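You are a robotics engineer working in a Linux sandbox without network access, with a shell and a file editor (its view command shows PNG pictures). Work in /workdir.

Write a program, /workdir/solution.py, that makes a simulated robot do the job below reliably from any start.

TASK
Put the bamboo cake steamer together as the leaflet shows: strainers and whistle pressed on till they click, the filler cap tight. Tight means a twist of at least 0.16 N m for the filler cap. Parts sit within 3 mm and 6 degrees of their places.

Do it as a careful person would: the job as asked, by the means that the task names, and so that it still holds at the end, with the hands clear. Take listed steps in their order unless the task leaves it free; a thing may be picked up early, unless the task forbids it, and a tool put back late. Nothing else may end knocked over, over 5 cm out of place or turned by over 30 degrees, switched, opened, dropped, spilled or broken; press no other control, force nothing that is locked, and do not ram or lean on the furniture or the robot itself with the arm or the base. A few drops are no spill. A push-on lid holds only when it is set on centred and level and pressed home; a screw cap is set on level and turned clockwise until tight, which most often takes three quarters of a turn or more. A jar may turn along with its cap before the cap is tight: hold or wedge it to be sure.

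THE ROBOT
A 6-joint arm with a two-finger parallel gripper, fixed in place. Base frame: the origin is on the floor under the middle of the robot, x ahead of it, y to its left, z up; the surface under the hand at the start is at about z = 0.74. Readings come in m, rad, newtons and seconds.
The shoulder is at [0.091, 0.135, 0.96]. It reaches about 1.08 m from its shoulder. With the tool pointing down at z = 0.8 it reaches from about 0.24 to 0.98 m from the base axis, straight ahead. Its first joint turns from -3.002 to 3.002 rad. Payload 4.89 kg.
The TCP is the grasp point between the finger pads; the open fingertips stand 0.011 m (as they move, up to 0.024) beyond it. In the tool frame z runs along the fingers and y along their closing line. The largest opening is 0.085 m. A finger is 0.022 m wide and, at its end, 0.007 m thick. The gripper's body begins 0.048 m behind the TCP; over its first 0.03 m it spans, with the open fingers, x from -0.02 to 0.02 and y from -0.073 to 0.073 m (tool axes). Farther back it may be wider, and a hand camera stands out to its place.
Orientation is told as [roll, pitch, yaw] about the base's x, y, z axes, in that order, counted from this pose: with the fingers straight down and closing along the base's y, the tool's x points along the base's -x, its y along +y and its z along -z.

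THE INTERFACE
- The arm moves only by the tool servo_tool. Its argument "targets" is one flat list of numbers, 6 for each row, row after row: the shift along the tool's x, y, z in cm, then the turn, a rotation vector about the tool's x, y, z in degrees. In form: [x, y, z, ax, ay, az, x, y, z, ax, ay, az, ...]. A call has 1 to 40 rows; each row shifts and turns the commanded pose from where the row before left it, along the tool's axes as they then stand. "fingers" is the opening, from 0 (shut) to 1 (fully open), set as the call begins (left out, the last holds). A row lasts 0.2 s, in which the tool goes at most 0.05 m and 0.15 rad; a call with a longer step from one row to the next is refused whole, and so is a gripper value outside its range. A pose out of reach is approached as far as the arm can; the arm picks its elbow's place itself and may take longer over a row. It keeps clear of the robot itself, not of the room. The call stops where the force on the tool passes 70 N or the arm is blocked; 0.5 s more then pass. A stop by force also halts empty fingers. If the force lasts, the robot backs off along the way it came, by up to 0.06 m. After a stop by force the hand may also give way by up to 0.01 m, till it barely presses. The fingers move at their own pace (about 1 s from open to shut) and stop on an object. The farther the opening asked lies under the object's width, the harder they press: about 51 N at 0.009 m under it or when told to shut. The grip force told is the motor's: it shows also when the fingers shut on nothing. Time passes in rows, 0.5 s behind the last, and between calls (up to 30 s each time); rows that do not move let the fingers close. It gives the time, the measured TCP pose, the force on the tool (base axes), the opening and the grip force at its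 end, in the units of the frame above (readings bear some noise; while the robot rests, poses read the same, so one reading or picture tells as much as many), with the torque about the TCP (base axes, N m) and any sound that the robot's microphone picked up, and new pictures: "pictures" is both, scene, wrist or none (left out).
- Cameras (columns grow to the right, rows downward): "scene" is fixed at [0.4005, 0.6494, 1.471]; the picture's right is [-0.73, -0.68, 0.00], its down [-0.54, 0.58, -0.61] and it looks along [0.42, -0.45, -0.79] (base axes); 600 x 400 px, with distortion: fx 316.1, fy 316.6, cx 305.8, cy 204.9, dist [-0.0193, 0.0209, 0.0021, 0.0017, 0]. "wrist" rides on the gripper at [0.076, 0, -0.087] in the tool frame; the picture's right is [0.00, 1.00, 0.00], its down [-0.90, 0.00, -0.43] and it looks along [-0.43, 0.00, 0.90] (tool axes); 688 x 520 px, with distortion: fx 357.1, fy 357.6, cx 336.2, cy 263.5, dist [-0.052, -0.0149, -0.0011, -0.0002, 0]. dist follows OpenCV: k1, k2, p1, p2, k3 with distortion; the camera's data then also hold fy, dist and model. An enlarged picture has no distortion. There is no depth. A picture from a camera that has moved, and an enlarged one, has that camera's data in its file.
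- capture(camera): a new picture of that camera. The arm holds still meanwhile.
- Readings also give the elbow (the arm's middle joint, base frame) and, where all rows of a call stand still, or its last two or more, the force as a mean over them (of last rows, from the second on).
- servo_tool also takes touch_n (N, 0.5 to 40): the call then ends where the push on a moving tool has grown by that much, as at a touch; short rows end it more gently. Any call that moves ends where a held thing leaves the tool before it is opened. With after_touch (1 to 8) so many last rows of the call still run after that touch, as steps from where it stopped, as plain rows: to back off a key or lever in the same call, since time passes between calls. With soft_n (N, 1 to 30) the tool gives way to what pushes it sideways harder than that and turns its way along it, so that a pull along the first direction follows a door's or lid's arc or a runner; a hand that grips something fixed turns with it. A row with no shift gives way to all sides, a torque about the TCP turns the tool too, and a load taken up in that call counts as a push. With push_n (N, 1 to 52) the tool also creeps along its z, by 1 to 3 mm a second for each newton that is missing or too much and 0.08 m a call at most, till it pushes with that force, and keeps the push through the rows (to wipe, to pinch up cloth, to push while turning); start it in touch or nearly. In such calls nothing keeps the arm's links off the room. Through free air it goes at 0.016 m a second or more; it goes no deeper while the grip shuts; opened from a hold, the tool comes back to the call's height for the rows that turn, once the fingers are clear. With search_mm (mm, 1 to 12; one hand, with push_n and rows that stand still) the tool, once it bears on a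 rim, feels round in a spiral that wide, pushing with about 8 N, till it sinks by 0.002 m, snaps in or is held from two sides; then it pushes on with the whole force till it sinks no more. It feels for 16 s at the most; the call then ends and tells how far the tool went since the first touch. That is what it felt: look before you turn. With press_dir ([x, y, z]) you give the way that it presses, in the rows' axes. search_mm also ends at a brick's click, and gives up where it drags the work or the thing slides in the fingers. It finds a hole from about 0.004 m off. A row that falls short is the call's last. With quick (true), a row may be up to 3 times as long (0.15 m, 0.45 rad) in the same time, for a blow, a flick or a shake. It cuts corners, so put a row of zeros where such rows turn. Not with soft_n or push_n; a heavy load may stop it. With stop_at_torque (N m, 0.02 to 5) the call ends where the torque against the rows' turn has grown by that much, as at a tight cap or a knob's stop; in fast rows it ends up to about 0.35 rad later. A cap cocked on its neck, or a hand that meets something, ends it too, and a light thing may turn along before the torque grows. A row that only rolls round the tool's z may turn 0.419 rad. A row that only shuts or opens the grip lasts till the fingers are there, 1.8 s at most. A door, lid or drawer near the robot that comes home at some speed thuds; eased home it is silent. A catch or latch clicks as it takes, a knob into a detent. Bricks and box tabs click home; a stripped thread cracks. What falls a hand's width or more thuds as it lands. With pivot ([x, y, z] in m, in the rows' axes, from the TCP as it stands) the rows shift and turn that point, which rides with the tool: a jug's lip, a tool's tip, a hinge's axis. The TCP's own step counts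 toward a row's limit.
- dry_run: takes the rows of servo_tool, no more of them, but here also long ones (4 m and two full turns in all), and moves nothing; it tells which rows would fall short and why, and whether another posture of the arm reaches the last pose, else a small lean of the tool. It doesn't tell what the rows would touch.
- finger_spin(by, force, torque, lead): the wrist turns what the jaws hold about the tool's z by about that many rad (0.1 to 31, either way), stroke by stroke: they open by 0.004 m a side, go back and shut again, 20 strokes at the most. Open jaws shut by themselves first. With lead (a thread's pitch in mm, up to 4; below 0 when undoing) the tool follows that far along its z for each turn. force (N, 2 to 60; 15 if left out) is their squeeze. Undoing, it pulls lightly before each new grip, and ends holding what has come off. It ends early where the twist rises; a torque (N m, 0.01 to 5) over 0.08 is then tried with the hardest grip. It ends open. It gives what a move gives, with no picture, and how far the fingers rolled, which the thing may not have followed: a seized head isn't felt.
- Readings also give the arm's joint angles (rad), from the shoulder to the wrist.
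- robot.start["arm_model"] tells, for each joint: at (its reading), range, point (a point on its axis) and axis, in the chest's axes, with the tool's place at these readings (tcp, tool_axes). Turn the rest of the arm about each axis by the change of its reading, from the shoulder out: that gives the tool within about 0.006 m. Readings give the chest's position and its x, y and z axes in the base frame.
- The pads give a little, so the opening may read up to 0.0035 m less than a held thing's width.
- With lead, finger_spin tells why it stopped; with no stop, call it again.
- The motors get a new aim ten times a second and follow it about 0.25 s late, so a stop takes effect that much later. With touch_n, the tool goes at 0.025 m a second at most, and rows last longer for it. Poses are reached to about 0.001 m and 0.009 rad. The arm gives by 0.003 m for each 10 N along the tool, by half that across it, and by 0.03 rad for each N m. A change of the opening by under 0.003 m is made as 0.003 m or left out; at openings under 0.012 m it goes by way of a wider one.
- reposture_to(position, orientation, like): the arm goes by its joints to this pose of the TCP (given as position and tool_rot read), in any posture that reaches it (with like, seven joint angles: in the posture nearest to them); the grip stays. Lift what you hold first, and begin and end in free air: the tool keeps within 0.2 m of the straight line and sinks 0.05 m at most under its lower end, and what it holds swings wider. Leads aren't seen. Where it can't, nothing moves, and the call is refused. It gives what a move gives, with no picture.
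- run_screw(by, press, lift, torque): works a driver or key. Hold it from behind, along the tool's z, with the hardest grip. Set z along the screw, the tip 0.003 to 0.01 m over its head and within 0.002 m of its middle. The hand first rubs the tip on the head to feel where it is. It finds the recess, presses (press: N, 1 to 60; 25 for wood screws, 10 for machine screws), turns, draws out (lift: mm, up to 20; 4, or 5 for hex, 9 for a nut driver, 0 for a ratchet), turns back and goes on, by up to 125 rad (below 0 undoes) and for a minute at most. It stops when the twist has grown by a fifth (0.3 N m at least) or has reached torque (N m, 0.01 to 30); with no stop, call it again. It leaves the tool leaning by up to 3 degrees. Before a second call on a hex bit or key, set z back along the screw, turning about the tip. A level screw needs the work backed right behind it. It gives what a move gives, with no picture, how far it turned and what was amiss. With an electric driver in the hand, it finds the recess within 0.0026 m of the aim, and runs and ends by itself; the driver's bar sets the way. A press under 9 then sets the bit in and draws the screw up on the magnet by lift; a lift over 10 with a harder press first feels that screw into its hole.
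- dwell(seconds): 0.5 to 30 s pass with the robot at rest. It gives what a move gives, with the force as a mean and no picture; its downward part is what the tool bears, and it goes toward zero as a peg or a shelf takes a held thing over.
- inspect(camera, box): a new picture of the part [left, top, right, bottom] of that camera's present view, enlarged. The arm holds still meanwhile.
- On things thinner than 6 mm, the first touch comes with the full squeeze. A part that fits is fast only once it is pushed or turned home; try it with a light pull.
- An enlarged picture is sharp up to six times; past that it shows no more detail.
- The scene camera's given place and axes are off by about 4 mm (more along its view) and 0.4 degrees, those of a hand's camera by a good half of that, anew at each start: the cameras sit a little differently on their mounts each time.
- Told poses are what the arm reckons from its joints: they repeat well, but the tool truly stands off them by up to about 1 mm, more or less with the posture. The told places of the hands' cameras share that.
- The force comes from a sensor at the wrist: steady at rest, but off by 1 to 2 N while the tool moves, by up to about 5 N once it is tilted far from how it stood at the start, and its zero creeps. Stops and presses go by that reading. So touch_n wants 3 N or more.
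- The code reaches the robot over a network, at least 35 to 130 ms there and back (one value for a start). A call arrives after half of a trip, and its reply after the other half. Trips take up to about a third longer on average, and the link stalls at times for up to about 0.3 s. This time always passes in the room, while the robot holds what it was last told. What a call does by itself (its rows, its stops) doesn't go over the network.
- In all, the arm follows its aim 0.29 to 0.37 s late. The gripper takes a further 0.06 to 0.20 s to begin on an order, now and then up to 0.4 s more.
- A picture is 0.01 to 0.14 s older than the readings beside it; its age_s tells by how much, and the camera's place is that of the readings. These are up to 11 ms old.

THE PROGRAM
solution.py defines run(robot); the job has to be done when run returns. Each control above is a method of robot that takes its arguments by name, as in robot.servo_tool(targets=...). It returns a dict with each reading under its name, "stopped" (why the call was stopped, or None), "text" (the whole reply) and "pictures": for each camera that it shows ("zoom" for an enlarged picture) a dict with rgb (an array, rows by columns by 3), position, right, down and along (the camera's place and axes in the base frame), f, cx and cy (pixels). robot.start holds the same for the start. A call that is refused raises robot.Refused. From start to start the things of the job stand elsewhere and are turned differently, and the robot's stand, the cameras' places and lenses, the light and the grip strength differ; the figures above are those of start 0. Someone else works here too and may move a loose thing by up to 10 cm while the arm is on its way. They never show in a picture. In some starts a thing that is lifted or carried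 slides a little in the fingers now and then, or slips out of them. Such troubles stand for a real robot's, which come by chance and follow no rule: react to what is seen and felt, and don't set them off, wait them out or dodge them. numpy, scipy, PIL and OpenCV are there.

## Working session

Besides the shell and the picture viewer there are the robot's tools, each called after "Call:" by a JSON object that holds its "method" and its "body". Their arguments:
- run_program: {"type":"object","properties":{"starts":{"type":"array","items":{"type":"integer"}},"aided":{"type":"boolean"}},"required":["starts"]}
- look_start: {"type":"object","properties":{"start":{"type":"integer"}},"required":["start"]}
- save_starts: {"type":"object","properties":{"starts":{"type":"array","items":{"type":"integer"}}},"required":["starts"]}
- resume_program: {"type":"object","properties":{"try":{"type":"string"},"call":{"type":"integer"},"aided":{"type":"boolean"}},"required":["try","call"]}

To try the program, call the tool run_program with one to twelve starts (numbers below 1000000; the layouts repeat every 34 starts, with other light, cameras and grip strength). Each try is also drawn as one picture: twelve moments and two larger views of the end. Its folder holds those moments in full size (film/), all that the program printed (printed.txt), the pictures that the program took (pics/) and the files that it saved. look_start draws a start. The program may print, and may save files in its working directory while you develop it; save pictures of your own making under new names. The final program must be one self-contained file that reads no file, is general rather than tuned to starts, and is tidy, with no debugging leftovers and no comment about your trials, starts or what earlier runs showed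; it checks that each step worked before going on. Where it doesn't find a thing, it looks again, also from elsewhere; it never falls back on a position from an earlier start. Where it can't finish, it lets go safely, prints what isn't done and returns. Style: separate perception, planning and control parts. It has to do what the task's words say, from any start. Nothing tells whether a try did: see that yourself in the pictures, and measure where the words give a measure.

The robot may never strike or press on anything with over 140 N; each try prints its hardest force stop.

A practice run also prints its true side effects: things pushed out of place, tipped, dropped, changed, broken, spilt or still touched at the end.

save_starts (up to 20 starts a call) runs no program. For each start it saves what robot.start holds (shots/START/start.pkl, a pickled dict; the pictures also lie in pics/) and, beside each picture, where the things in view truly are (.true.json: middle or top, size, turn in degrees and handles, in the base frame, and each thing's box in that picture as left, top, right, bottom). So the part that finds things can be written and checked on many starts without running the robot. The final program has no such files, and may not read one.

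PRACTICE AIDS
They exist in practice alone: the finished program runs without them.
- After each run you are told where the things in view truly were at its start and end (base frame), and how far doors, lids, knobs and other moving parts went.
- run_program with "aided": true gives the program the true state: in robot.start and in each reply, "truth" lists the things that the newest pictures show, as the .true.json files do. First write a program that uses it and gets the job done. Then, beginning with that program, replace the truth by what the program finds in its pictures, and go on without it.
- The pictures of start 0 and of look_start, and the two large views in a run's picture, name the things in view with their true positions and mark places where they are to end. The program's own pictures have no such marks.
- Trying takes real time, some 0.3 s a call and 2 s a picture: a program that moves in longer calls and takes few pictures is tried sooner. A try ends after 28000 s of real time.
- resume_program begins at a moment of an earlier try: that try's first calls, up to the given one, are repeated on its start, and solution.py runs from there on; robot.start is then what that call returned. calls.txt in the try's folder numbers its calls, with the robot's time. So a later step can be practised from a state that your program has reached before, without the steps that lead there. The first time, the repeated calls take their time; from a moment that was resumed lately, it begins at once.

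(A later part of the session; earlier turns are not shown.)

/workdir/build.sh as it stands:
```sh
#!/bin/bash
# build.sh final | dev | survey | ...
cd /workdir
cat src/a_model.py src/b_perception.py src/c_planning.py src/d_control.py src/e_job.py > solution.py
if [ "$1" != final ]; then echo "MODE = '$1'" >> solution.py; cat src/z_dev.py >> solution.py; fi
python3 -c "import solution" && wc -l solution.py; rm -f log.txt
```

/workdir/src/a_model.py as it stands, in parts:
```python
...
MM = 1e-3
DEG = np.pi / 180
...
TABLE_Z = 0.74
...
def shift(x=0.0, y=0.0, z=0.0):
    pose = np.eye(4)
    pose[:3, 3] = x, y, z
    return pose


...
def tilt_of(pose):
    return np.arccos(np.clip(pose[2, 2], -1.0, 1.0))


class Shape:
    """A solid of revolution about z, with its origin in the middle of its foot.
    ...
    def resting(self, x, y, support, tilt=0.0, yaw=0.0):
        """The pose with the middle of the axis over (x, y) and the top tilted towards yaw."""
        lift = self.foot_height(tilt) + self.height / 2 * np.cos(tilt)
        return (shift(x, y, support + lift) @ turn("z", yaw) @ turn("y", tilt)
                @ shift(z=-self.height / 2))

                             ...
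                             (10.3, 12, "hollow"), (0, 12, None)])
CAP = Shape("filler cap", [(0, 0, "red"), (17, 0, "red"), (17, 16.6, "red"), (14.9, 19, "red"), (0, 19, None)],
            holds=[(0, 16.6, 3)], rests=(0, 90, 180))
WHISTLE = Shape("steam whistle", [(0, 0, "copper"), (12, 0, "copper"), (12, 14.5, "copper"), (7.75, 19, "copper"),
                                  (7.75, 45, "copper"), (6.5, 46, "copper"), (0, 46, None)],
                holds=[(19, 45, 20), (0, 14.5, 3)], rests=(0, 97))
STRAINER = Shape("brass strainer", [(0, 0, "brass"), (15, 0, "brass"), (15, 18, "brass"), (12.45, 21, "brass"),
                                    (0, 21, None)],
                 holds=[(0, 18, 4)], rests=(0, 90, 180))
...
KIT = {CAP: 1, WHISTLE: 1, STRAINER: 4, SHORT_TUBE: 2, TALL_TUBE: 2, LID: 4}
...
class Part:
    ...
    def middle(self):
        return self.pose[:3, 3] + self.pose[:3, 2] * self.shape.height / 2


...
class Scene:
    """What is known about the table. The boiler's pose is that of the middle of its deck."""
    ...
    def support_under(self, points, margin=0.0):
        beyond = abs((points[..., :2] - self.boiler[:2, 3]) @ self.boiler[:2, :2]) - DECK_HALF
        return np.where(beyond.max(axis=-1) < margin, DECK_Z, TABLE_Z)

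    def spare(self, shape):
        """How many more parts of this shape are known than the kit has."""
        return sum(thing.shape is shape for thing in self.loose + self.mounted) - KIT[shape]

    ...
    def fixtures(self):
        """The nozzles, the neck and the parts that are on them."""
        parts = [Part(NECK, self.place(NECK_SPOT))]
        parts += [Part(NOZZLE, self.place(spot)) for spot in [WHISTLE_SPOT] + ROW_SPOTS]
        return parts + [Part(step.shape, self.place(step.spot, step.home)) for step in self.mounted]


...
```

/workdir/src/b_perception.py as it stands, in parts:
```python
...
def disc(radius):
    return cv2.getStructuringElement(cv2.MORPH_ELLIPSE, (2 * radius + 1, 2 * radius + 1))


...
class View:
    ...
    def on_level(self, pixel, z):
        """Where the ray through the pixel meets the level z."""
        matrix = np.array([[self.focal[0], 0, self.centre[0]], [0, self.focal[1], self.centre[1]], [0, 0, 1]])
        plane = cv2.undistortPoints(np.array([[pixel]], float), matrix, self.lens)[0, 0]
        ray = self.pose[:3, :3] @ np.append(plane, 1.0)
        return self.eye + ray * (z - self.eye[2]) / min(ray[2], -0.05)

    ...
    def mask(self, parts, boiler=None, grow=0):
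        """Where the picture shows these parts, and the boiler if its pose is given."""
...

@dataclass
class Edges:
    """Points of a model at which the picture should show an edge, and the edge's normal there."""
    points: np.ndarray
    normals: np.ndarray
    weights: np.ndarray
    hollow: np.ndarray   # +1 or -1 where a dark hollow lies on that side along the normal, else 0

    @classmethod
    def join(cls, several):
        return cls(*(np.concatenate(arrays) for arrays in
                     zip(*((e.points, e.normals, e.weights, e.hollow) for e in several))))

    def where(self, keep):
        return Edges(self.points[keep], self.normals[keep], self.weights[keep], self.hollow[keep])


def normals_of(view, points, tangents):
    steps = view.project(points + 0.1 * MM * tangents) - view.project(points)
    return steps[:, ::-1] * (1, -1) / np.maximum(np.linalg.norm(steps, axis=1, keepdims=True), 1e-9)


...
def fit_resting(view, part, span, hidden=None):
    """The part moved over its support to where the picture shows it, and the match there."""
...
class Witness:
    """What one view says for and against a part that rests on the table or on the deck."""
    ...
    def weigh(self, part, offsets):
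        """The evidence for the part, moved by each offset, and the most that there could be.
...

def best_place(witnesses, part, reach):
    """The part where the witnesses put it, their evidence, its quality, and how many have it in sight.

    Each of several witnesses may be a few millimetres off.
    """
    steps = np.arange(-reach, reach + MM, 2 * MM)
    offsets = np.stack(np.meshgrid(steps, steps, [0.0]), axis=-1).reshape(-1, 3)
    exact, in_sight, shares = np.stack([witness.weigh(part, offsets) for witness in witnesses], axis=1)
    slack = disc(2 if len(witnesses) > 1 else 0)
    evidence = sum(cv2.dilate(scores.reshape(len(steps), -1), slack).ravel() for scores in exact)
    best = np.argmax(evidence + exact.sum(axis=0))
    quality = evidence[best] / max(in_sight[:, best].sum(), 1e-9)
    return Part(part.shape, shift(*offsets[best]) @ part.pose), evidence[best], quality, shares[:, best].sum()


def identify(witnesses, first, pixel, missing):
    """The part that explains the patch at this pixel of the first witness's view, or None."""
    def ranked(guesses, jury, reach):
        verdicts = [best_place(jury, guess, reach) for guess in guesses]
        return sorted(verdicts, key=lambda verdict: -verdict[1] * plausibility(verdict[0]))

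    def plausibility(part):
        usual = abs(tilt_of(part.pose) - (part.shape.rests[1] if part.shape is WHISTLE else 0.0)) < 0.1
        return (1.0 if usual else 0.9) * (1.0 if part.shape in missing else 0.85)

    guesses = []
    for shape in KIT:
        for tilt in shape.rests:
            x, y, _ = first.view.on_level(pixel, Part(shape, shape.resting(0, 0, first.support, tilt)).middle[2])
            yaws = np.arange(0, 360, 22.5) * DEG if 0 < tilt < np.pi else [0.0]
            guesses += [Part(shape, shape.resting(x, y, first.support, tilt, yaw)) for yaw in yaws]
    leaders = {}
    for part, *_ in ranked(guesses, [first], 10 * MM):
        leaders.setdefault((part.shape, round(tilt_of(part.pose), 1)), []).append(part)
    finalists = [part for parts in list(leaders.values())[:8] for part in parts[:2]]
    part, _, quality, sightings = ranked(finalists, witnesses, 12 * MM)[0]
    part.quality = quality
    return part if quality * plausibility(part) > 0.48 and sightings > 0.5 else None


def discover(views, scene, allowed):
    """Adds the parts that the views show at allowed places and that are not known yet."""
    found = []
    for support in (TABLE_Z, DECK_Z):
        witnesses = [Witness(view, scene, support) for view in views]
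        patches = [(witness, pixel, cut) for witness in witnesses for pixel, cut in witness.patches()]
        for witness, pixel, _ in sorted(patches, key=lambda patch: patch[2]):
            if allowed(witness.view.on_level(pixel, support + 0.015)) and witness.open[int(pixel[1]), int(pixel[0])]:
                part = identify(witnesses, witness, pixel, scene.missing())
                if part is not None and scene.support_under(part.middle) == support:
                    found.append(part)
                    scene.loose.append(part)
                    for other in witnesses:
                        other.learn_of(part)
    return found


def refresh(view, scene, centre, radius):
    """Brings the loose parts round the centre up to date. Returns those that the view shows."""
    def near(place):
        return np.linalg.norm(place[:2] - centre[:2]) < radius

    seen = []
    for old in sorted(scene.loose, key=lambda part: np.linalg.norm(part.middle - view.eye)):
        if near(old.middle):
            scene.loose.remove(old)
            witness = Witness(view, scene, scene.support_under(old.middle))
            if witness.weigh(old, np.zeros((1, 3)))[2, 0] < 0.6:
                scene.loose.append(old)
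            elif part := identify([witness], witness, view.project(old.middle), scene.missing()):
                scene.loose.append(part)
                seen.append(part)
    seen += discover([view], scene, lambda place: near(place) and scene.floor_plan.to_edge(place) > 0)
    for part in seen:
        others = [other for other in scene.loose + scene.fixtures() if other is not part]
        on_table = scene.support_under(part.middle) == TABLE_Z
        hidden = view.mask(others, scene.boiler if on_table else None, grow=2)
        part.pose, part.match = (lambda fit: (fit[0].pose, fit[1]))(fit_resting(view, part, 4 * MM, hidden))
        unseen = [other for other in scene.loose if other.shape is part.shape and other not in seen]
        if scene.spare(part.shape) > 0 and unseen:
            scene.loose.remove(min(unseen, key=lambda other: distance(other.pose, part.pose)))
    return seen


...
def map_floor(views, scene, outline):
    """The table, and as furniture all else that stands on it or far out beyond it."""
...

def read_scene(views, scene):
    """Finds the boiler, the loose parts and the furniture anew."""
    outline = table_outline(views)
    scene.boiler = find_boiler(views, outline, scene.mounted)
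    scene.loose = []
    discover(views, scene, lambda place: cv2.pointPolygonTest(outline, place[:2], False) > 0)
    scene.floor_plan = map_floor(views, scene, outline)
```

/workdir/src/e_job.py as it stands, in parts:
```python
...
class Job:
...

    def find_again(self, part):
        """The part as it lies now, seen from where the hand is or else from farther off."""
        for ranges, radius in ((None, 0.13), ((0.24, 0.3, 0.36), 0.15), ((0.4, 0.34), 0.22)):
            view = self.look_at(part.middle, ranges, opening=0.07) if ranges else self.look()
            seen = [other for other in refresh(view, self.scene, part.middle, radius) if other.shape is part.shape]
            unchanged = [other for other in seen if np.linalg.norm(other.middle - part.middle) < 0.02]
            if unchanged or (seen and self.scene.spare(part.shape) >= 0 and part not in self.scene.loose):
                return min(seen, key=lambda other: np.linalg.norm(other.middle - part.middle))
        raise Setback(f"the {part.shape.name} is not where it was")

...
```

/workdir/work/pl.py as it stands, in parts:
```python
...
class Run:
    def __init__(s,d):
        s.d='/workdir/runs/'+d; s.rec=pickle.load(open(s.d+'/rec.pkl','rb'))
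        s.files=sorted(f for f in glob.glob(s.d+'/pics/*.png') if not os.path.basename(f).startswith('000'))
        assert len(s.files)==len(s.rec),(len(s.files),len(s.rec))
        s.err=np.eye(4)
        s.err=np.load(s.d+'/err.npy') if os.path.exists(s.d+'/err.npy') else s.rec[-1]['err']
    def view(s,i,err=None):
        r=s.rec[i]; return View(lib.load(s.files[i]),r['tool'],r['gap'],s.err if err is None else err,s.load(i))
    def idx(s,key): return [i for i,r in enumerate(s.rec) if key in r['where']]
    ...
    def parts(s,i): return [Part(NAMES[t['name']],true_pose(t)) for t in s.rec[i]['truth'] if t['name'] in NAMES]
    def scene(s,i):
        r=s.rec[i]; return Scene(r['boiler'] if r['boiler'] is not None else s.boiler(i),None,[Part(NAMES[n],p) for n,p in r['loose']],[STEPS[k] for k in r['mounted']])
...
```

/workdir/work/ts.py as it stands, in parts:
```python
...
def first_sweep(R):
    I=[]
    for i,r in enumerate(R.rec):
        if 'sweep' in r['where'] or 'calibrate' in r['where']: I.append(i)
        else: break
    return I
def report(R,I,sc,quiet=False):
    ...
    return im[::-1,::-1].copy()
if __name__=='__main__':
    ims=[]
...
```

View /workdir/work/a.png

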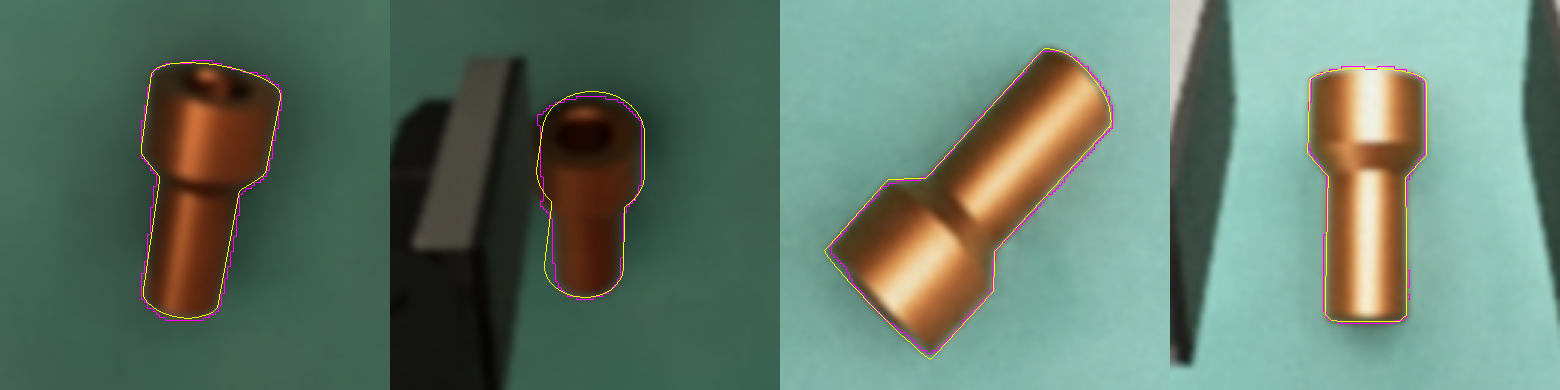

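```bash
cd /workdir && python3 - <<'E'
p='src/b_perception.py'; s=open(p).read()
a=s.index('def identify('); b=s.index('def discover(')
s=s[:a]+'''def identify(witnesses, first, pixel, missing):
    """The part that explains the patch at this pixel of the first witness's view, or None."""
    def plausibility(part):
        usual = abs(tilt_of(part.pose) - (part.shape.rests[1] if part.shape is WHISTLE else 0.0)) < 0.1
        return (1.0 if usual else 0.95) * (1.0 if part.shape in missing else 0.85)

    guesses = []
    for shape in KIT:
        for tilt in shape.rests:
            x, y, _ = first.view.on_level(pixel, Part(shape, shape.resting(0, 0, first.support, tilt)).middle[2])
            yaws = np.arange(0, 360, 20) * DEG if 0 < tilt < np.pi else [0.0]
            turned = [Part(shape, shape.resting(x, y, first.support, tilt, yaw)) for yaw in yaws]
            guesses.append(max((weigh_up([first], part, 10 * MM) for part in turned), key=lambda v: v.evidence))
    verdicts = []
    for guess in sorted(guesses, key=lambda v: -v.evidence * plausibility(v.part))[:6]:
        if guess.quality > 0.15:
            part, match = fit_resting(first.view, guess.part, 5 * MM, first.open == 0)
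            verdict = weigh_up(witnesses, part, 10 * MM if len(witnesses) > 1 else 0.0)
            verdict.part.match = match; verdict.part.quality = verdict.quality
            verdicts.append((verdict.evidence * plausibility(part) * (0.3 + match), match, verdict))
    identify.info = verdicts
    if verdicts:
        _, match, best = max(verdicts, key=lambda entry: entry[0])
        if best.quality * plausibility(best.part) > 0.5 and best.sightings > 0.5 and match > 0.3:
            return best.part
    return None


'''+s[b:]
a=s.index('def best_place('); b=s.index('def identify(')
s=s[:a]+'''@dataclass
class Verdict:
    part: Part
    evidence: float
    quality: float       # the evidence as a share of the most that there could be
    sightings: float     # in how many views the part is in sight


def weigh_up(witnesses, part, reach):
    """The verdict on the part at the best place within reach; each of several views may be a little off."""
    steps = np.arange(-reach, reach + MM, 2 * MM)
    offsets = np.stack(np.meshgrid(steps, steps, [0.0]), axis=-1).reshape(-1, 3)
    exact, in_sight, shares = np.stack([witness.weigh(part, offsets) for witness in witnesses], axis=1)
    slack = disc(2 if len(witnesses) > 1 else 0)
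    evidence = sum(cv2.dilate(scores.reshape(len(steps), -1), slack).ravel() for scores in exact)
    best = np.argmax(evidence + exact.sum(axis=0))
    return Verdict(Part(part.shape, shift(*offsets[best]) @ part.pose), evidence[best],
                   evidence[best] / max(in_sight[:, best].sum(), 1e-9), shares[:, best].sum())


'''+s[b:]
s=s.replace('''        others = [other for other in scene.loose + scene.fixtures() if other is not part]
        on_table = scene.support_under(part.middle) == TABLE_Z
        hidden = view.mask(others, scene.boiler if on_table else None, grow=2)
        part.pose, part.match = (lambda fit: (fit[0].pose, fit[1]))(fit_resting(view, part, 4 * MM, hidden))
''','')
s=s.replace('''    scene.floor_plan = map_floor(views, scene, outline)
''','''    for shape in KIT:
        while scene.spare(shape) > 0 and (rivals := [part for part in scene.loose if part.shape is shape]):
            scene.loose.remove(min(rivals, key=lambda part: credit(views, scene, part)))
    scene.floor_plan = map_floor(views, scene, outline)
''')
s=s.replace('''def read_scene(''','''def credit(views, scene, part):
    """How well the views bear out a loose part, with all the others known."""
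    rest = Scene(scene.boiler, None, [other for other in scene.loose if other is not part], scene.mounted)
    verdict = weigh_up([Witness(view, rest, scene.support_under(part.middle)) for view in views], part, 4 * MM)
    return verdict.quality * verdict.sightings / (verdict.sightings + 0.3)


def read_scene(''')
open(p,'w').write(s)
p='src/a_model.py'; s=open(p).read()
s=s.replace('''CAP = Shape("filler cap", [(0, 0, "red"), (17, 0, "red"), (17, 16.6, "red"), (14.9, 19, "red"), (0, 19, None)],''','''CAP = Shape("filler cap", [(0, 0, "hollow"), (13, 0, "red"), (17, 0, "red"), (17, 16.6, "red"), (14.9, 19, "red"),
                           (0, 19, None)],''')
s=s.replace('''[(0, 0, "copper"), (12, 0, "copper"), (12, 14.5, "copper"), (7.75, 19, "copper"),
                                  (7.75, 45''','''[(0, 0, "hollow"), (6.2, 0, "copper"), (12, 0, "copper"), (12, 14.5, "copper"),
                                  (7.75, 19, "copper"), (7.75, 45''')
s=s.replace('''[(0, 0, "brass"), (15, 0, "brass"), (15, 18, "brass"), (12.45, 21, "brass"),
                                    (0, 21, None)],''','''[(0, 0, "hollow"), (6.2, 0, "brass"), (15, 0, "brass"), (15, 18, "brass"),
                                    (12.45, 21, "brass"), (0, 21, None)],''')
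open(p,'w').write(s)
E
cat > work/tv.py <<'E'
# offline: re-run read_scene and every find_again view
from ts import *
import multiprocessing as mp
def one(d):
    R=Run(d); I=first_sweep(R); sc=Scene(); t0=time.time(); out=[]
    read_scene([R.view(i) for i in I],sc); out.append('%s %s'%(d,report(R,I,sc))); plan=sc.floor_plan
    ratios=[]; errs=[]; qs=[]
    global identify
    id0=identify
    def spy(*a):
        r=id0(*a); V=sorted(spy.info,key=lambda e:-e[0])
        if r is not None and len(V)>1: ratios.append((V[1][0]/V[0][0],r.shape.name,V[1][2].part.shape.name,round(tilt_of(V[1][2].part.pose)/DEG)))
        return r
    identify=spy
    for i in R.idx('find_again'):
        s=R.scene(i); s.floor_plan=plan; v=R.view(i); T=R.parts(i)
        c=min(s.loose,key=lambda p:np.linalg.norm(p.middle[:2]-v.tool[:2,3])).middle
        n0=len(s.loose)
        for p in refresh(v,s,c,0.13):
            t=min(T,key=lambda t:np.linalg.norm(t.middle-p.middle)); e=np.linalg.norm(t.middle-p.middle); errs.append(e*1000); qs.append((p.quality,p.match))
            if t.shape is not p.shape or e>0.005 or abs(tilt_of(t.pose)-tilt_of(p.pose))>0.3: out.append('   WRONG %d %s t%d q%.2f m%.2f e%.0f'%(i,p.shape.name,tilt_of(p.pose)/DEG,p.quality,p.match,e*1000))
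        if len(s.loose)!=n0: out.append('   COUNT %d %d->%d'%(i,n0,len(s.loose)))
    identify=id0
    out.append('    err %.1f/%.1f qmin %.2f mmin %.2f %.0fs '%(np.median(errs),max(errs),*np.min(qs,axis=0),time.time()-t0)+str([('%.2f'%r[0],r[1][-6:],r[2][-6:],r[3]) for r in sorted(ratios)[-3:]]))
    return '\n'.join(out)
if __name__=='__main__':
    cv2.setNumThreads(1)
    with mp.Pool(2) as P:
        for o in P.imap(one,[os.path.basename(d) for a in sys.argv[1:] for d in sorted(glob.glob('/workdir/runs/'+a+'*'))]): print(o,flush=True)
E
cd work; OMP_NUM_THREADS=1 timeout 570 python3 tv.py 011 | cut -c1-260
```

```text
011_start0 n 14 err med 1.7 max 2.4 qmin 0.71 boiler 1.7mm -0.1deg
    err 1.1/2.2 qmin 0.71 mmin 0.47 34s []
011_start1 n 14 err med 1.0 max 1.7 qmin 0.69 boiler 2.2mm 0.1deg
    err 0.9/1.7 qmin 0.71 mmin 0.51 27s []
011_start12 n 14 err med 1.1 max 1.9 qmin 0.59 boiler 0.5mm -0.0deg
   COUNT 14 15->14
    err 1.1/1.9 qmin 0.70 mmin 0.53 42s []
011_start13 n 14 err med 1.5 max 2.3 qmin 0.73 boiler 1.5mm 0.2deg
    err 0.7/1.4 qmin 0.73 mmin 0.49 34s []
011_start14 n 14 err med 1.3 max 2.6 qmin 0.59 boiler 1.7mm -0.0deg
    err 0.7/1.2 qmin 0.66 mmin 0.53 30s []
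011_start15 n 14 err med 1.4 max 2.0 qmin 0.62 boiler 1.2mm -0.2deg
    err 1.2/1.7 qmin 0.71 mmin 0.55 39s []
011_start2 n 14 err med 1.3 max 2.2 qmin 0.73 boiler 1.0mm -0.5deg
    err 0.9/1.7 qmin 0.63 mmin 0.53 34s []
011_start3 n 14 err med 1.5 max 2.3 qmin 0.65 boiler 1.1mm 0.6deg
    err 1.4/1.8 qmin 0.64 mmin 0.51 30s []
011_start4 n 14 err med 0.8 max 2.9 qmin 0.73 boiler 0.8mm -0.8deg
    err 0.7/1.1 qmin 0.73 mmin 0.46 31s []
011_start5 n 14 err med 1.1 max 2.0 qmin 0.67 boiler 0.3mm -0.4deg
    err 0.8/1.4 qmin 0.71 mmin 0.51 32s []
011_start6 n 14 err med 2.5 max 3.4 qmin 0.74 boiler 1.9mm -0.3deg
   COUNT 17 13->14
   COUNT 19 13->14
    err 1.2/2.3 qmin 0.71 mmin 0.53 27s []
011_start9 n 14 err med 1.3 max 2.5 qmin 0.68 boiler 1.0mm -0.0deg
   COUNT 20 13->14
    err 1.0/2.0 qmin 0.71 mmin 0.51 33s []
```

```bash
cd /workdir/work && sed -i 's/^    global identify/    import pl/; s/id0=identify/id0=pl.identify/; s/^    identify=spy/    pl.identify=spy/; s/^    identify=id0/    pl.identify=id0/' tv.py && OMP_NUM_THREADS=1 timeout 570 python3 tv.py 011_start1 | grep '   err' | cut -c30-200; cd ..; ./build.sh dev
```

```text
n 0.51 23s [('0.78', 'be lid', 'be lid', 126), ('0.80', 'be lid', 'be lid', 126), ('0.81', 'be lid', 'be lid', 126)]
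n 0.53 39s [('0.79', 'rainer', 'rainer', 90), ('0.79', 'be lid', 'be lid', 126), ('0.81', 'be lid', 'be lid', 126)]
n 0.49 32s [('0.81', 'be lid', 'be lid', 126), ('0.81', 'be lid', 'be lid', 126), ('0.82', 'be lid', 'be lid', 126)]
n 0.53 27s [('0.79', 'be lid', 'be lid', 126), ('0.79', 'be lid', 'be lid', 126), ('0.82', 'be lid', 'be lid', 126)]
n 0.55 37s [('0.81', 'be lid', 'be lid', 126), ('0.81', 'be lid', 'be lid', 126), ('0.83', 'be lid', 'be lid', 126)]
1842 solution.py
```

Call:
{"method": "run_program", "body": {"starts": [16,17,18,19,20,21,22,23,24,25], "aided": true}}

```text
start 16: the program ran to its end; ended at 943 s after 443 calls; force stops 0; side effects: none; picture: runs/012_start16/film.png
truly, at the start (base frame, m): putu boiler middle [0.65, 0.325, 0.779], turned -86.0 degrees; short bamboo tube middle [0.411, 0.374, 0.768], turned -158.0 degrees; tube lid middle [0.39, 0.555, 0.755], turned 43.0 degrees; short bamboo tube middle [0.395, 0.294, 0.768], turned -25.0 degrees; tube lid middle [0.526, 0.647, 0.755], turned 174.0 degrees; tall bamboo tube middle [0.599, 0.561, 0.78], turned 95.0 degrees; tube lid middle [0.753, 0.54, 0.755], turned -107.0 degrees; tall bamboo tube middle [0.629, -0.066, 0.78], turned 160.0 degrees; tube lid middle [0.441, 0.09, 0.755], turned 103.0 degrees; brass strainer middle [0.678, 0.521, 0.75], turned -21.0 degrees; brass strainer middle [0.542, 0.124, 0.75], turned -153.0 degrees; brass strainer middle [0.476, 0.416, 0.75], turned -169.0 degrees; brass strainer middle [0.711, 0.116, 0.75], turned -7.0 degrees; filler cap middle [0.726, 0.644, 0.749], turned -46.0 degrees; steam whistle middle [0.791, 0.307, 0.751], turned 15.0 degrees
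truly, at the end (base frame, m): putu boiler middle [0.65, 0.325, 0.779], turned -86.0 degrees; short bamboo tube middle [0.608, 0.427, 0.834], turned 69.0 degrees; tube lid middle [0.614, 0.357, 0.869], turned 91.0 degrees; short bamboo tube middle [0.613, 0.357, 0.834], turned 33.0 degrees; tube lid middle [0.609, 0.427, 0.869], turned -132.0 degrees; tall bamboo tube middle [0.624, 0.218, 0.846], turned 122.0 degrees; tube lid middle [0.619, 0.288, 0.893], turned -42.0 degrees; tall bamboo tube middle [0.618, 0.288, 0.846], turned -83.0 degrees; tube lid middle [0.624, 0.217, 0.893], turned 130.0 degrees; filler cap middle [0.69, 0.398, 0.816], turned 103.0 degrees; steam whistle middle [0.7, 0.258, 0.829], turned -154.0 degrees; steamer leaflet middle [0.951, 0.324, 0.873], turned -84.0 degrees
The steamer is put together.
calls 443 pics 63 real 1144 cpu 66

start 17: the program ran to its end; ended at 889 s after 396 calls; force stops 0; side effects: none; picture: runs/012_start17/film.png
truly, at the start (base frame, m): putu boiler middle [0.763, 0.29, 0.779], turned -90.0 degrees; short bamboo tube middle [0.903, 0.376, 0.768], turned 99.0 degrees; tube lid middle [0.623, 0.35, 0.755], turned -177.0 degrees; short bamboo tube middle [0.642, 0.077, 0.768], turned -53.0 degrees; tube lid middle [0.699, -0.01, 0.755], turned 30.0 degrees; tall bamboo tube middle [0.714, 0.499, 0.78], turned 29.0 degrees; tube lid middle [0.521, 0.197, 0.755], turned 87.0 degrees; tall bamboo tube middle [0.617, 0.192, 0.78], turned -173.0 degrees; tube lid middle [0.591, -0.011, 0.755], turned 38.0 degrees; brass strainer middle [0.789, 0.629, 0.75], turned 15.0 degrees; brass strainer middle [0.854, -0.118, 0.75], turned 30.0 degrees; brass strainer middle [0.596, 0.467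, 0.75], turned -83.0 degrees; brass strainer middle [0.804, 0.037, 0.75], turned -11.0 degrees; filler cap middle [0.826, 0.558, 0.749], turned 34.0 degrees; steam whistle middle [0.572, 0.266, 0.751], turned -132.0 degrees
truly, at the end (base frame, m): putu boiler middle [0.764, 0.288, 0.779], turned -91.0 degrees; short bamboo tube middle [0.73, 0.323, 0.834], turned 17.0 degrees; tube lid middle [0.728, 0.182, 0.893], turned -76.0 degrees; short bamboo tube middle [0.731, 0.393, 0.834], turned 179.0 degrees; tube lid middle [0.73, 0.253, 0.893], turned 134.0 degrees; tall bamboo tube middle [0.728, 0.183, 0.846], turned 20.0 degrees; tube lid middle [0.731, 0.393, 0.869], turned 165.0 degrees; tall bamboo tube middle [0.729, 0.253, 0.846], turned -82.0 degrees; tube lid middle [0.73, 0.322, 0.869], turned 140.0 degrees; filler cap middle [0.81, 0.357, 0.816], turned 128.0 degrees; steam whistle middle [0.808, 0.217, 0.829], turned -83.0 degrees
The steamer is put together.
calls 396 pics 63 real 1033 cpu 71

start 18: the program ran to its end; ended at 1230 s after 568 calls; force stops 0; side effects: none; picture: runs/012_start18/film.png
truly, at the start (base frame, m): putu boiler middle [0.659, 0.481, 0.779], turned -91.0 degrees; short bamboo tube middle [0.651, 0.679, 0.768], turned 41.0 degrees; tube lid middle [0.619, 0.89, 0.755], turned 104.0 degrees; short bamboo tube middle [0.529, 0.532, 0.768], turned -80.0 degrees; tube lid middle [0.458, 0.456, 0.755], turned -14.0 degrees; tall bamboo tube middle [0.593, 0.753, 0.78], turned 166.0 degrees; tube lid middle [0.401, 0.549, 0.755], turned -18.0 degrees; tall bamboo tube middle [0.481, 0.342, 0.78], turned -165.0 degrees; tube lid middle [0.653, 0.185, 0.755], turned -51.0 degrees; brass strainer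 middle [0.493, 0.625, 0.75], turned -18.0 degrees; brass strainer middle [0.795, 0.179, 0.75], turned -175.0 degrees; brass strainer middle [0.367, 0.697, 0.75], turned 99.0 degrees; brass strainer middle [0.449, 0.247, 0.75], turned -28.0 degrees; filler cap middle [0.676, 0.788, 0.749], turned 6.0 degrees; steam whistle middle [0.529, 0.272, 0.751], turned -33.0 degrees
truly, at the end (base frame, m): putu boiler middle [0.659, 0.481, 0.779], turned -91.0 degrees; short bamboo tube middle [0.625, 0.517, 0.834], turned -171.0 degrees; tube lid middle [0.623, 0.377, 0.893], turned 178.0 degrees; short bamboo tube middle [0.627, 0.587, 0.834], turned 33.0 degrees; tube lid middle [0.623, 0.447, 0.893], turned 38.0 degrees; tall bamboo tube middle [0.622, 0.377, 0.846], turned 7.0 degrees; tube lid middle [0.625, 0.517, 0.869], turned 15.0 degrees; tall bamboo tube middle [0.623, 0.447, 0.846], turned -99.0 degrees; tube lid middle [0.627, 0.587, 0.869], turned 30.0 degrees; filler cap middle [0.705, 0.55, 0.816], turned -25.0 degrees; steam whistle middle [0.702, 0.41, 0.829], turned 46.0 degrees
filler cap: a move was refused: row 1 steps farther than a row can; nothing moved
steam whistle: the steam whistle has slipped out of the fingers
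tube lid 1: the tube lid 1 is not down in its place
tube lid 2: the tube lid 2 is not down in its place
The steamer is put together.
calls 567 pics 101 real 1363 cpu 108

start 19: the program ran to its end; ended at 1315 s after 589 calls; force stops 0; side effects: none; picture: runs/012_start19/film.png
truly, at the start (base frame, m): putu boiler middle [0.658, 0.422, 0.779], turned 91.0 degrees; short bamboo tube middle [0.738, 0.679, 0.768], turned 171.0 degrees; tube lid middle [0.5, 0.329, 0.755], turned 172.0 degrees; short bamboo tube middle [0.442, 0.172, 0.768], turned 9.0 degrees; tube lid middle [0.805, 0.387, 0.755], turned 163.0 degrees; tall bamboo tube middle [0.611, 0.806, 0.78], turned 44.0 degrees; tube lid middle [0.613, 0.73, 0.755], turned 58.0 degrees; tall bamboo tube middle [0.823, 0.224, 0.78], turned 11.0 degrees; tube lid middle [0.534, 0.177, 0.755], turned 146.0 degrees; brass strainer middle [0.469, 0.715, 0.75], turned -179.0 degrees; brass strainer middle [0.517, 0.389, 0.75], turned -77.0 degrees; brass strainer middle [0.378, 0.538, 0.75], turned -52.0 degrees; brass strainer middle [0.604, 0.031, 0.75], turned -86.0 degrees; filler cap middle [0.788, 0.549, 0.749], turned -3.0 degrees; steam whistle middle [0.655, 0.194, 0.751], turned 66.0 degrees
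truly, at the end (base frame, m): putu boiler middle [0.658, 0.422, 0.779], turned 91.0 degrees; short bamboo tube middle [0.693, 0.387, 0.834], turned 15.0 degrees; tube lid middle [0.5, 0.329, 0.755], turned 172.0 degrees; short bamboo tube middle [0.693, 0.317, 0.834], turned 99.0 degrees; tube lid middle [0.805, 0.387, 0.755], turned 163.0 degrees; tall bamboo tube middle [0.79, 0.585, 0.761], turned 60.0 degrees; tube lid middle [0.613, 0.73, 0.755], turned 58.0 degrees; tall bamboo tube middle [0.692, 0.457, 0.846], turned 177.0 degrees; tube lid middle [0.534, 0.177, 0.755], turned 146.0 degrees; brass strainer middle [0.694, 0.317, 0.817], turned 69.0 degrees; brass strainer middle [0.691, 0.527, 0.817], turned -46.0 degrees; brass strainer middle [0.693, 0.387, 0.817], turned -29.0 degrees; brass strainer middle [0.692, 0.457, 0.817], turned -152.0 degrees; filler cap middle [0.614, 0.351, 0.816], turned 13.0 degrees; steam whistle middle [0.612, 0.491, 0.829], turned -153.0 degrees
short bamboo tube 1: the short bamboo tube 1 does not slide on
tall bamboo tube 4: the tall bamboo tube has slipped out of the fingers
tall bamboo tube 4: there is no way to grip the tall bamboo tube
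tall bamboo tube 4: there is no way to grip the tall bamboo tube
tall bamboo tube 4: there is no way to grip the tall bamboo tube
tall bamboo tube 4: there is no way to grip the tall bamboo tube
tall bamboo tube 4: there is no way to grip the tall bamboo tube
tall bamboo tube 4: there is no way to grip the tall bamboo tube
Not done: tall bamboo tube 4, tube lid 1, tube lid 2, tube lid 3, tube lid 4
calls 589 pics 111 real 1427 cpu 136

start 20: the program ran to its end; ended at 881 s after 403 calls; force stops 0; side effects: none; picture: runs/012_start20/film.png
truly, at the start (base frame, m): putu boiler middle [0.661, 0.302, 0.779], turned -90.0 degrees; short bamboo tube middle [0.56, 0.63, 0.768], turned 168.0 degrees; tube lid middle [0.463, 0.204, 0.755], turned 172.0 degrees; short bamboo tube middle [0.8, 0.35, 0.768], turned -150.0 degrees; tube lid middle [0.789, 0.2, 0.755], turned -86.0 degrees; tall bamboo tube middle [0.563, 0.55, 0.78], turned 94.0 degrees; tube lid middle [0.466, 0.141, 0.755], turned -11.0 degrees; tall bamboo tube middle [0.785, 0.12, 0.78], turned 76.0 degrees; tube lid middle [0.467, 0.279, 0.755], turned -40.0 degrees; brass strainer middle [0.479, 0.499, 0.75], turned -144.0 degrees; brass strainer middle [0.608, -0.098, 0.75], turned -102.0 degrees; brass strainer middle [0.451, 0.623, 0.75], turned -9.0 degrees; brass strainer middle [0.528, 0.186, 0.75], turned 20.0 degrees; filler cap middle [0.437, 0.37, 0.749], turned 84.0 degrees; steam whistle middle [0.744, 0.011, 0.751], turned 145.0 degrees
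truly, at the end (base frame, m): putu boiler middle [0.66, 0.303, 0.779], turned -90.0 degrees; short bamboo tube middle [0.625, 0.408, 0.834], turned -145.0 degrees; tube lid middle [0.625, 0.338, 0.869], turned 171.0 degrees; short bamboo tube middle [0.626, 0.338, 0.834], turned -75.0 degrees; tube lid middle [0.625, 0.197, 0.893], turned 161.0 degrees; tall bamboo tube middle [0.625, 0.268, 0.846], turned 138.0 degrees; tube lid middle [0.625, 0.269, 0.893], turned 31.0 degrees; tall bamboo tube middle [0.625, 0.198, 0.846], turned -172.0 degrees; tube lid middle [0.625, 0.408, 0.869], turned -33.0 degrees; filler cap middle [0.706, 0.372, 0.816], turned 33.0 degrees; steam whistle middle [0.705, 0.232, 0.829], turned 165.0 degrees; steamer leaflet middle [0.948, 0.24, 0.873], turned -89.0 degrees
The steamer is put together.
calls 403 pics 63 real 1024 cpu 61

start 21: the program ran to its end; ended at 311 s after 180 calls; force stops 0; side effects: none; picture: runs/012_start21/film.png
truly, at the start (base frame, m): putu boiler middle [0.552, -0.512, 0.779], turned -132.0 degrees; short bamboo tube middle [0.511, -0.36, 0.768], turned 72.0 degrees; tube lid middle [0.327, -0.587, 0.755], turned 42.0 degrees; short bamboo tube middle [0.427, -0.809, 0.768], turned 170.0 degrees; tube lid middle [0.575, -0.234, 0.755], turned 114.0 degrees; tall bamboo tube middle [0.693, -0.57, 0.78], turned -21.0 degrees; tube lid middle [0.375, -0.346, 0.755], turned 40.0 degrees; tall bamboo tube middle [0.403, -0.442, 0.78], turned -150.0 degrees; tube lid middle [0.215, -0.515, 0.755], turned -73.0 degrees; brass strainer middle [0.803, -0.384, 0.75], turned -178.0 degrees; brass strainer middle [0.33, -0.466, 0.75], turned 160.0 degrees; brass strainer middle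 [0.738, -0.501, 0.75], turned 160.0 degrees; brass strainer middle [0.302, -0.72, 0.75], turned -48.0 degrees; filler cap middle [0.713, -0.265, 0.749], turned -42.0 degrees; steam whistle middle [0.401, -0.708, 0.751], turned 100.0 degrees
truly, at the end (base frame, m): putu boiler middle [0.552, -0.512, 0.779], turned -133.0 degrees; short bamboo tube middle [0.511, -0.36, 0.768], turned 72.0 degrees; tube lid middle [0.327, -0.587, 0.755], turned 42.0 degrees; short bamboo tube middle [0.427, -0.809, 0.768], turned 170.0 degrees; tube lid middle [0.575, -0.234, 0.755], turned 114.0 degrees; tall bamboo tube middle [0.693, -0.57, 0.78], turned -21.0 degrees; tube lid middle [0.375, -0.346, 0.755], turned 40.0 degrees; tall bamboo tube middle [0.403, -0.442, 0.78], turned -150.0 degrees; tube lid middle [0.215, -0.515, 0.755], turned -73.0 degrees; brass strainer middle [0.803, -0.384, 0.75], turned -178.0 degrees; brass strainer middle [0.33, -0.466, 0.75], turned 160.0 degrees; brass strainer middle [0.738, -0.501, 0.75], turned 160.0 degrees; brass strainer middle [0.302, -0.72, 0.75], turned -48.0 degrees; filler cap middle [0.633, -0.491, 0.816], turned 30.0 degrees; steam whistle middle [0.401, -0.708, 0.751], turned 100.0 degrees
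filler cap: a move was refused: row 1 steps farther than a row can; nothing moved
filler cap: the hand did not arrive
filler cap: the hand did not arrive
filler cap: the hand did not arrive
filler cap: the hand did not arrive
filler cap: the hand did not arrive
filler cap: the hand did not arrive
While clearing the hand: the hand did not arrive
Not done: filler cap, steam whistle, brass strainer 1, brass strainer 2, brass strainer 3, brass strainer 4, short bamboo tube 1, short bamboo tube 2, tall bamboo tube 3, tall bamboo tube 4, tube lid 1, tube lid 2, tube lid 3, tube lid 4
calls 179 pics 21 real 388 cpu 35

start 22: the program ran to its end; ended at 1031 s after 464 calls; force stops 0; side effects: none; picture: runs/012_start22/film.png
truly, at the start (base frame, m): putu boiler middle [0.705, 0.326, 0.779], turned -90.0 degrees; short bamboo tube middle [0.617, 0.597, 0.768], turned 64.0 degrees; tube lid middle [0.46, 0.498, 0.755], turned 127.0 degrees; short bamboo tube middle [0.821, 0.076, 0.768], turned -9.0 degrees; tube lid middle [0.415, 0.235, 0.755], turned -169.0 degrees; tall bamboo tube middle [0.825, 0.668, 0.78], turned 125.0 degrees; tube lid middle [0.553, 0.304, 0.755], turned 29.0 degrees; tall bamboo tube middle [0.843, 0.188, 0.78], turned 17.0 degrees; tube lid middle [0.44, 0.31, 0.755], turned 26.0 degrees; brass strainer middle [0.889, 0.544, 0.75], turned 28.0 degrees; brass strainer middle [0.58, 0.086, 0.75], turned 154.0 degrees; brass strainer middle [0.7, 0.591, 0.75], turned 59.0 degrees; brass strainer middle [0.504, -0.005, 0.75], turned 61.0 degrees; filler cap middle [0.842, 0.455, 0.749], turned -166.0 degrees; steam whistle middle [0.759, -0.053, 0.751], turned 100.0 degrees
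truly, at the end (base frame, m): putu boiler middle [0.707, 0.324, 0.779], turned -91.0 degrees; short bamboo tube middle [0.674, 0.43, 0.834], turned 85.0 degrees; tube lid middle [0.674, 0.43, 0.869], turned 179.0 degrees; short bamboo tube middle [0.673, 0.359, 0.834], turned 18.0 degrees; tube lid middle [0.671, 0.22, 0.893], turned -161.0 degrees; tall bamboo tube middle [0.67, 0.22, 0.846], turned 165.0 degrees; tube lid middle [0.673, 0.359, 0.869], turned 132.0 degrees; tall bamboo tube middle [0.672, 0.289, 0.846], turned 98.0 degrees; tube lid middle [0.672, 0.289, 0.893], turned 55.0 degrees; filler cap middle [0.753, 0.393, 0.816], turned -130.0 degrees; steam whistle middle [0.75, 0.253, 0.829], turned 96.0 degrees; steamer leaflet middle [0.988, 0.262, 0.873], turned -89.0 degrees
short bamboo tube 1: the fingers did not close on the short bamboo tube
The steamer is put together.
calls 464 pics 73 real 1193 cpu 64

start 23: the program ran to its end; ended at 918 s after 419 calls; force stops 0; side effects: none; picture: runs/012_start23/film.png
truly, at the start (base frame, m): putu boiler middle [0.758, 0.347, 0.779], turned -76.0 degrees; short bamboo tube middle [0.786, 0.66, 0.768], turned 170.0 degrees; tube lid middle [0.431, 0.315, 0.755], turned -73.0 degrees; short bamboo tube middle [0.751, 0.135, 0.768], turned -34.0 degrees; tube lid middle [0.569, 0.239, 0.755], turned -19.0 degrees; tall bamboo tube middle [0.724, 0.563, 0.78], turned 150.0 degrees; tube lid middle [0.81, 0.586, 0.755], turned 67.0 degrees; tall bamboo tube middle [0.522, 0.127, 0.78], turned 110.0 degrees; tube lid middle [0.644, 0.064, 0.755], turned 111.0 degrees; brass strainer middle [0.629, 0.688, 0.75], turned -168.0 degrees; brass strainer middle [0.435, 0.106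, 0.75], turned 135.0 degrees; brass strainer middle [0.583, 0.561, 0.75], turned -50.0 degrees; brass strainer middle [0.777, -0.017, 0.75], turned 87.0 degrees; filler cap middle [0.524, 0.386, 0.749], turned -22.0 degrees; steam whistle middle [0.831, 0.104, 0.751], turned 60.0 degrees
truly, at the end (base frame, m): putu boiler middle [0.759, 0.347, 0.779], turned -77.0 degrees; short bamboo tube middle [0.717, 0.373, 0.834], turned -147.0 degrees; tube lid middle [0.702, 0.441, 0.869], turned 8.0 degrees; short bamboo tube middle [0.701, 0.441, 0.834], turned -11.0 degrees; tube lid middle [0.718, 0.373, 0.869], turned 69.0 degrees; tall bamboo tube middle [0.733, 0.305, 0.846], turned -18.0 degrees; tube lid middle [0.75, 0.238, 0.893], turned -62.0 degrees; tall bamboo tube middle [0.749, 0.237, 0.846], turned -162.0 degrees; tube lid middle [0.734, 0.305, 0.893], turned -138.0 degrees; filler cap middle [0.786, 0.426, 0.816], turned -19.0 degrees; steam whistle middle [0.818, 0.29, 0.829], turned -153.0 degrees; steamer leaflet middle [0.99, 0.342, 0.873], turned -91.0 degrees
The steamer is put together.
calls 419 pics 63 real 1051 cpu 63

start 24: the program ran to its end; ended at 1026 s after 470 calls; force stops 0; side effects: none; picture: runs/012_start24/film.png
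truly, at the start (base frame, m): putu boiler middle [0.839, -0.278, 0.779], turned -138.0 degrees; short bamboo tube middle [0.617, -0.156, 0.768], turned -103.0 degrees; tube lid middle [0.668, -0.449, 0.755], turned -38.0 degrees; short bamboo tube middle [0.739, -0.494, 0.768], turned 59.0 degrees; tube lid middle [1.024, -0.117, 0.755], turned -54.0 degrees; tall bamboo tube middle [0.841, -0.072, 0.78], turned -44.0 degrees; tube lid middle [0.808, 0.035, 0.755], turned 152.0 degrees; tall bamboo tube middle [0.635, -0.51, 0.78], turned -64.0 degrees; tube lid middle [0.445, -0.404, 0.755], turned -13.0 degrees; brass strainer middle [1.046, -0.204, 0.75], turned -94.0 degrees; brass strainer middle [0.598, -0.23, 0.75], turned -54.0 degrees; brass strainer middle [1.086, -0.05, 0.75], turned 94.0 degrees; brass strainer middle [0.733, -0.118, 0.75], turned -41.0 degrees; filler cap middle [0.921, 0.022, 0.749], turned -109.0 degrees; steam whistle middle [0.709, -0.219, 0.751], turned -164.0 degrees
truly, at the end (base frame, m): putu boiler middle [0.839, -0.28, 0.779], turned -139.0 degrees; short bamboo tube middle [0.895, -0.185, 0.834], turned -11.0 degrees; tube lid middle [0.79, -0.278, 0.893], turned -4.0 degrees; short bamboo tube middle [0.842, -0.231, 0.834], turned 77.0 degrees; tube lid middle [0.738, -0.324, 0.893], turned 169.0 degrees; tall bamboo tube middle [0.737, -0.324, 0.846], turned 27.0 degrees; tube lid middle [0.894, -0.185, 0.869], turned -158.0 degrees; tall bamboo tube middle [0.79, -0.278, 0.846], turned 29.0 degrees; tube lid middle [0.842, -0.232, 0.869], turned 88.0 degrees; filler cap middle [0.921, -0.268, 0.816], turned -127.0 degrees; steam whistle middle [0.816, -0.36, 0.829], turned -129.0 degrees
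tube lid 2: the tube lid 2 is not down in its place
tube lid 2: the tube lid 2 is not down in its place
The steamer is put together.
calls 470 pics 82 real 1155 cpu 80

start 25: the program ran to its end; ended at 928 s after 427 calls; force stops 0; side effects: none; picture: runs/012_start25/film.png
truly, at the start (base frame, m): putu boiler middle [0.663, 0.39, 0.779], turned -90.0 degrees; short bamboo tube middle [0.748, 0.738, 0.768], turned -26.0 degrees; tube lid middle [0.433, 0.669, 0.755], turned 13.0 degrees; short bamboo tube middle [0.693, 0.165, 0.768], turned -158.0 degrees; tube lid middle [0.805, 0.331, 0.755], turned -90.0 degrees; tall bamboo tube middle [0.557, 0.595, 0.78], turned -63.0 degrees; tube lid middle [0.528, 0.376, 0.755], turned -32.0 degrees; tall bamboo tube middle [0.841, 0.146, 0.78], turned 55.0 degrees; tube lid middle [0.393, 0.44, 0.755], turned -138.0 degrees; brass strainer middle [0.771, 0.598, 0.75], turned -119.0 degrees; brass strainer middle [0.606, 0.17, 0.75], turned -143.0 degrees; brass strainer middle [0.794, 0.405, 0.75], turned -9.0 degrees; brass strainer middle [0.562, 0.101, 0.75], turned 124.0 degrees; filler cap middle [0.629, 0.718, 0.749], turned -118.0 degrees; steam whistle middle [0.47, 0.246, 0.751], turned 28.0 degrees
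truly, at the end (base frame, m): putu boiler middle [0.663, 0.39, 0.779], turned -90.0 degrees; short bamboo tube middle [0.628, 0.425, 0.834], turned -175.0 degrees; tube lid middle [0.628, 0.496, 0.869], turned 50.0 degrees; short bamboo tube middle [0.628, 0.496, 0.834], turned -129.0 degrees; tube lid middle [0.629, 0.285, 0.893], turned -143.0 degrees; tall bamboo tube middle [0.629, 0.355, 0.846], turned -78.0 degrees; tube lid middle [0.629, 0.356, 0.893], turned 66.0 degrees; tall bamboo tube middle [0.629, 0.285, 0.846], turned -155.0 degrees; tube lid middle [0.628, 0.426, 0.869], turned -85.0 degrees; filler cap middle [0.708, 0.46, 0.816], turned 21.0 degrees; steam whistle middle [0.708, 0.32, 0.829], turned -177.0 degrees; steamer leaflet middle [0.952, 0.408, 0.873], turned -92.0 degrees
The steamer is put together.
calls 427 pics 64 real 1102 cpu 68
```

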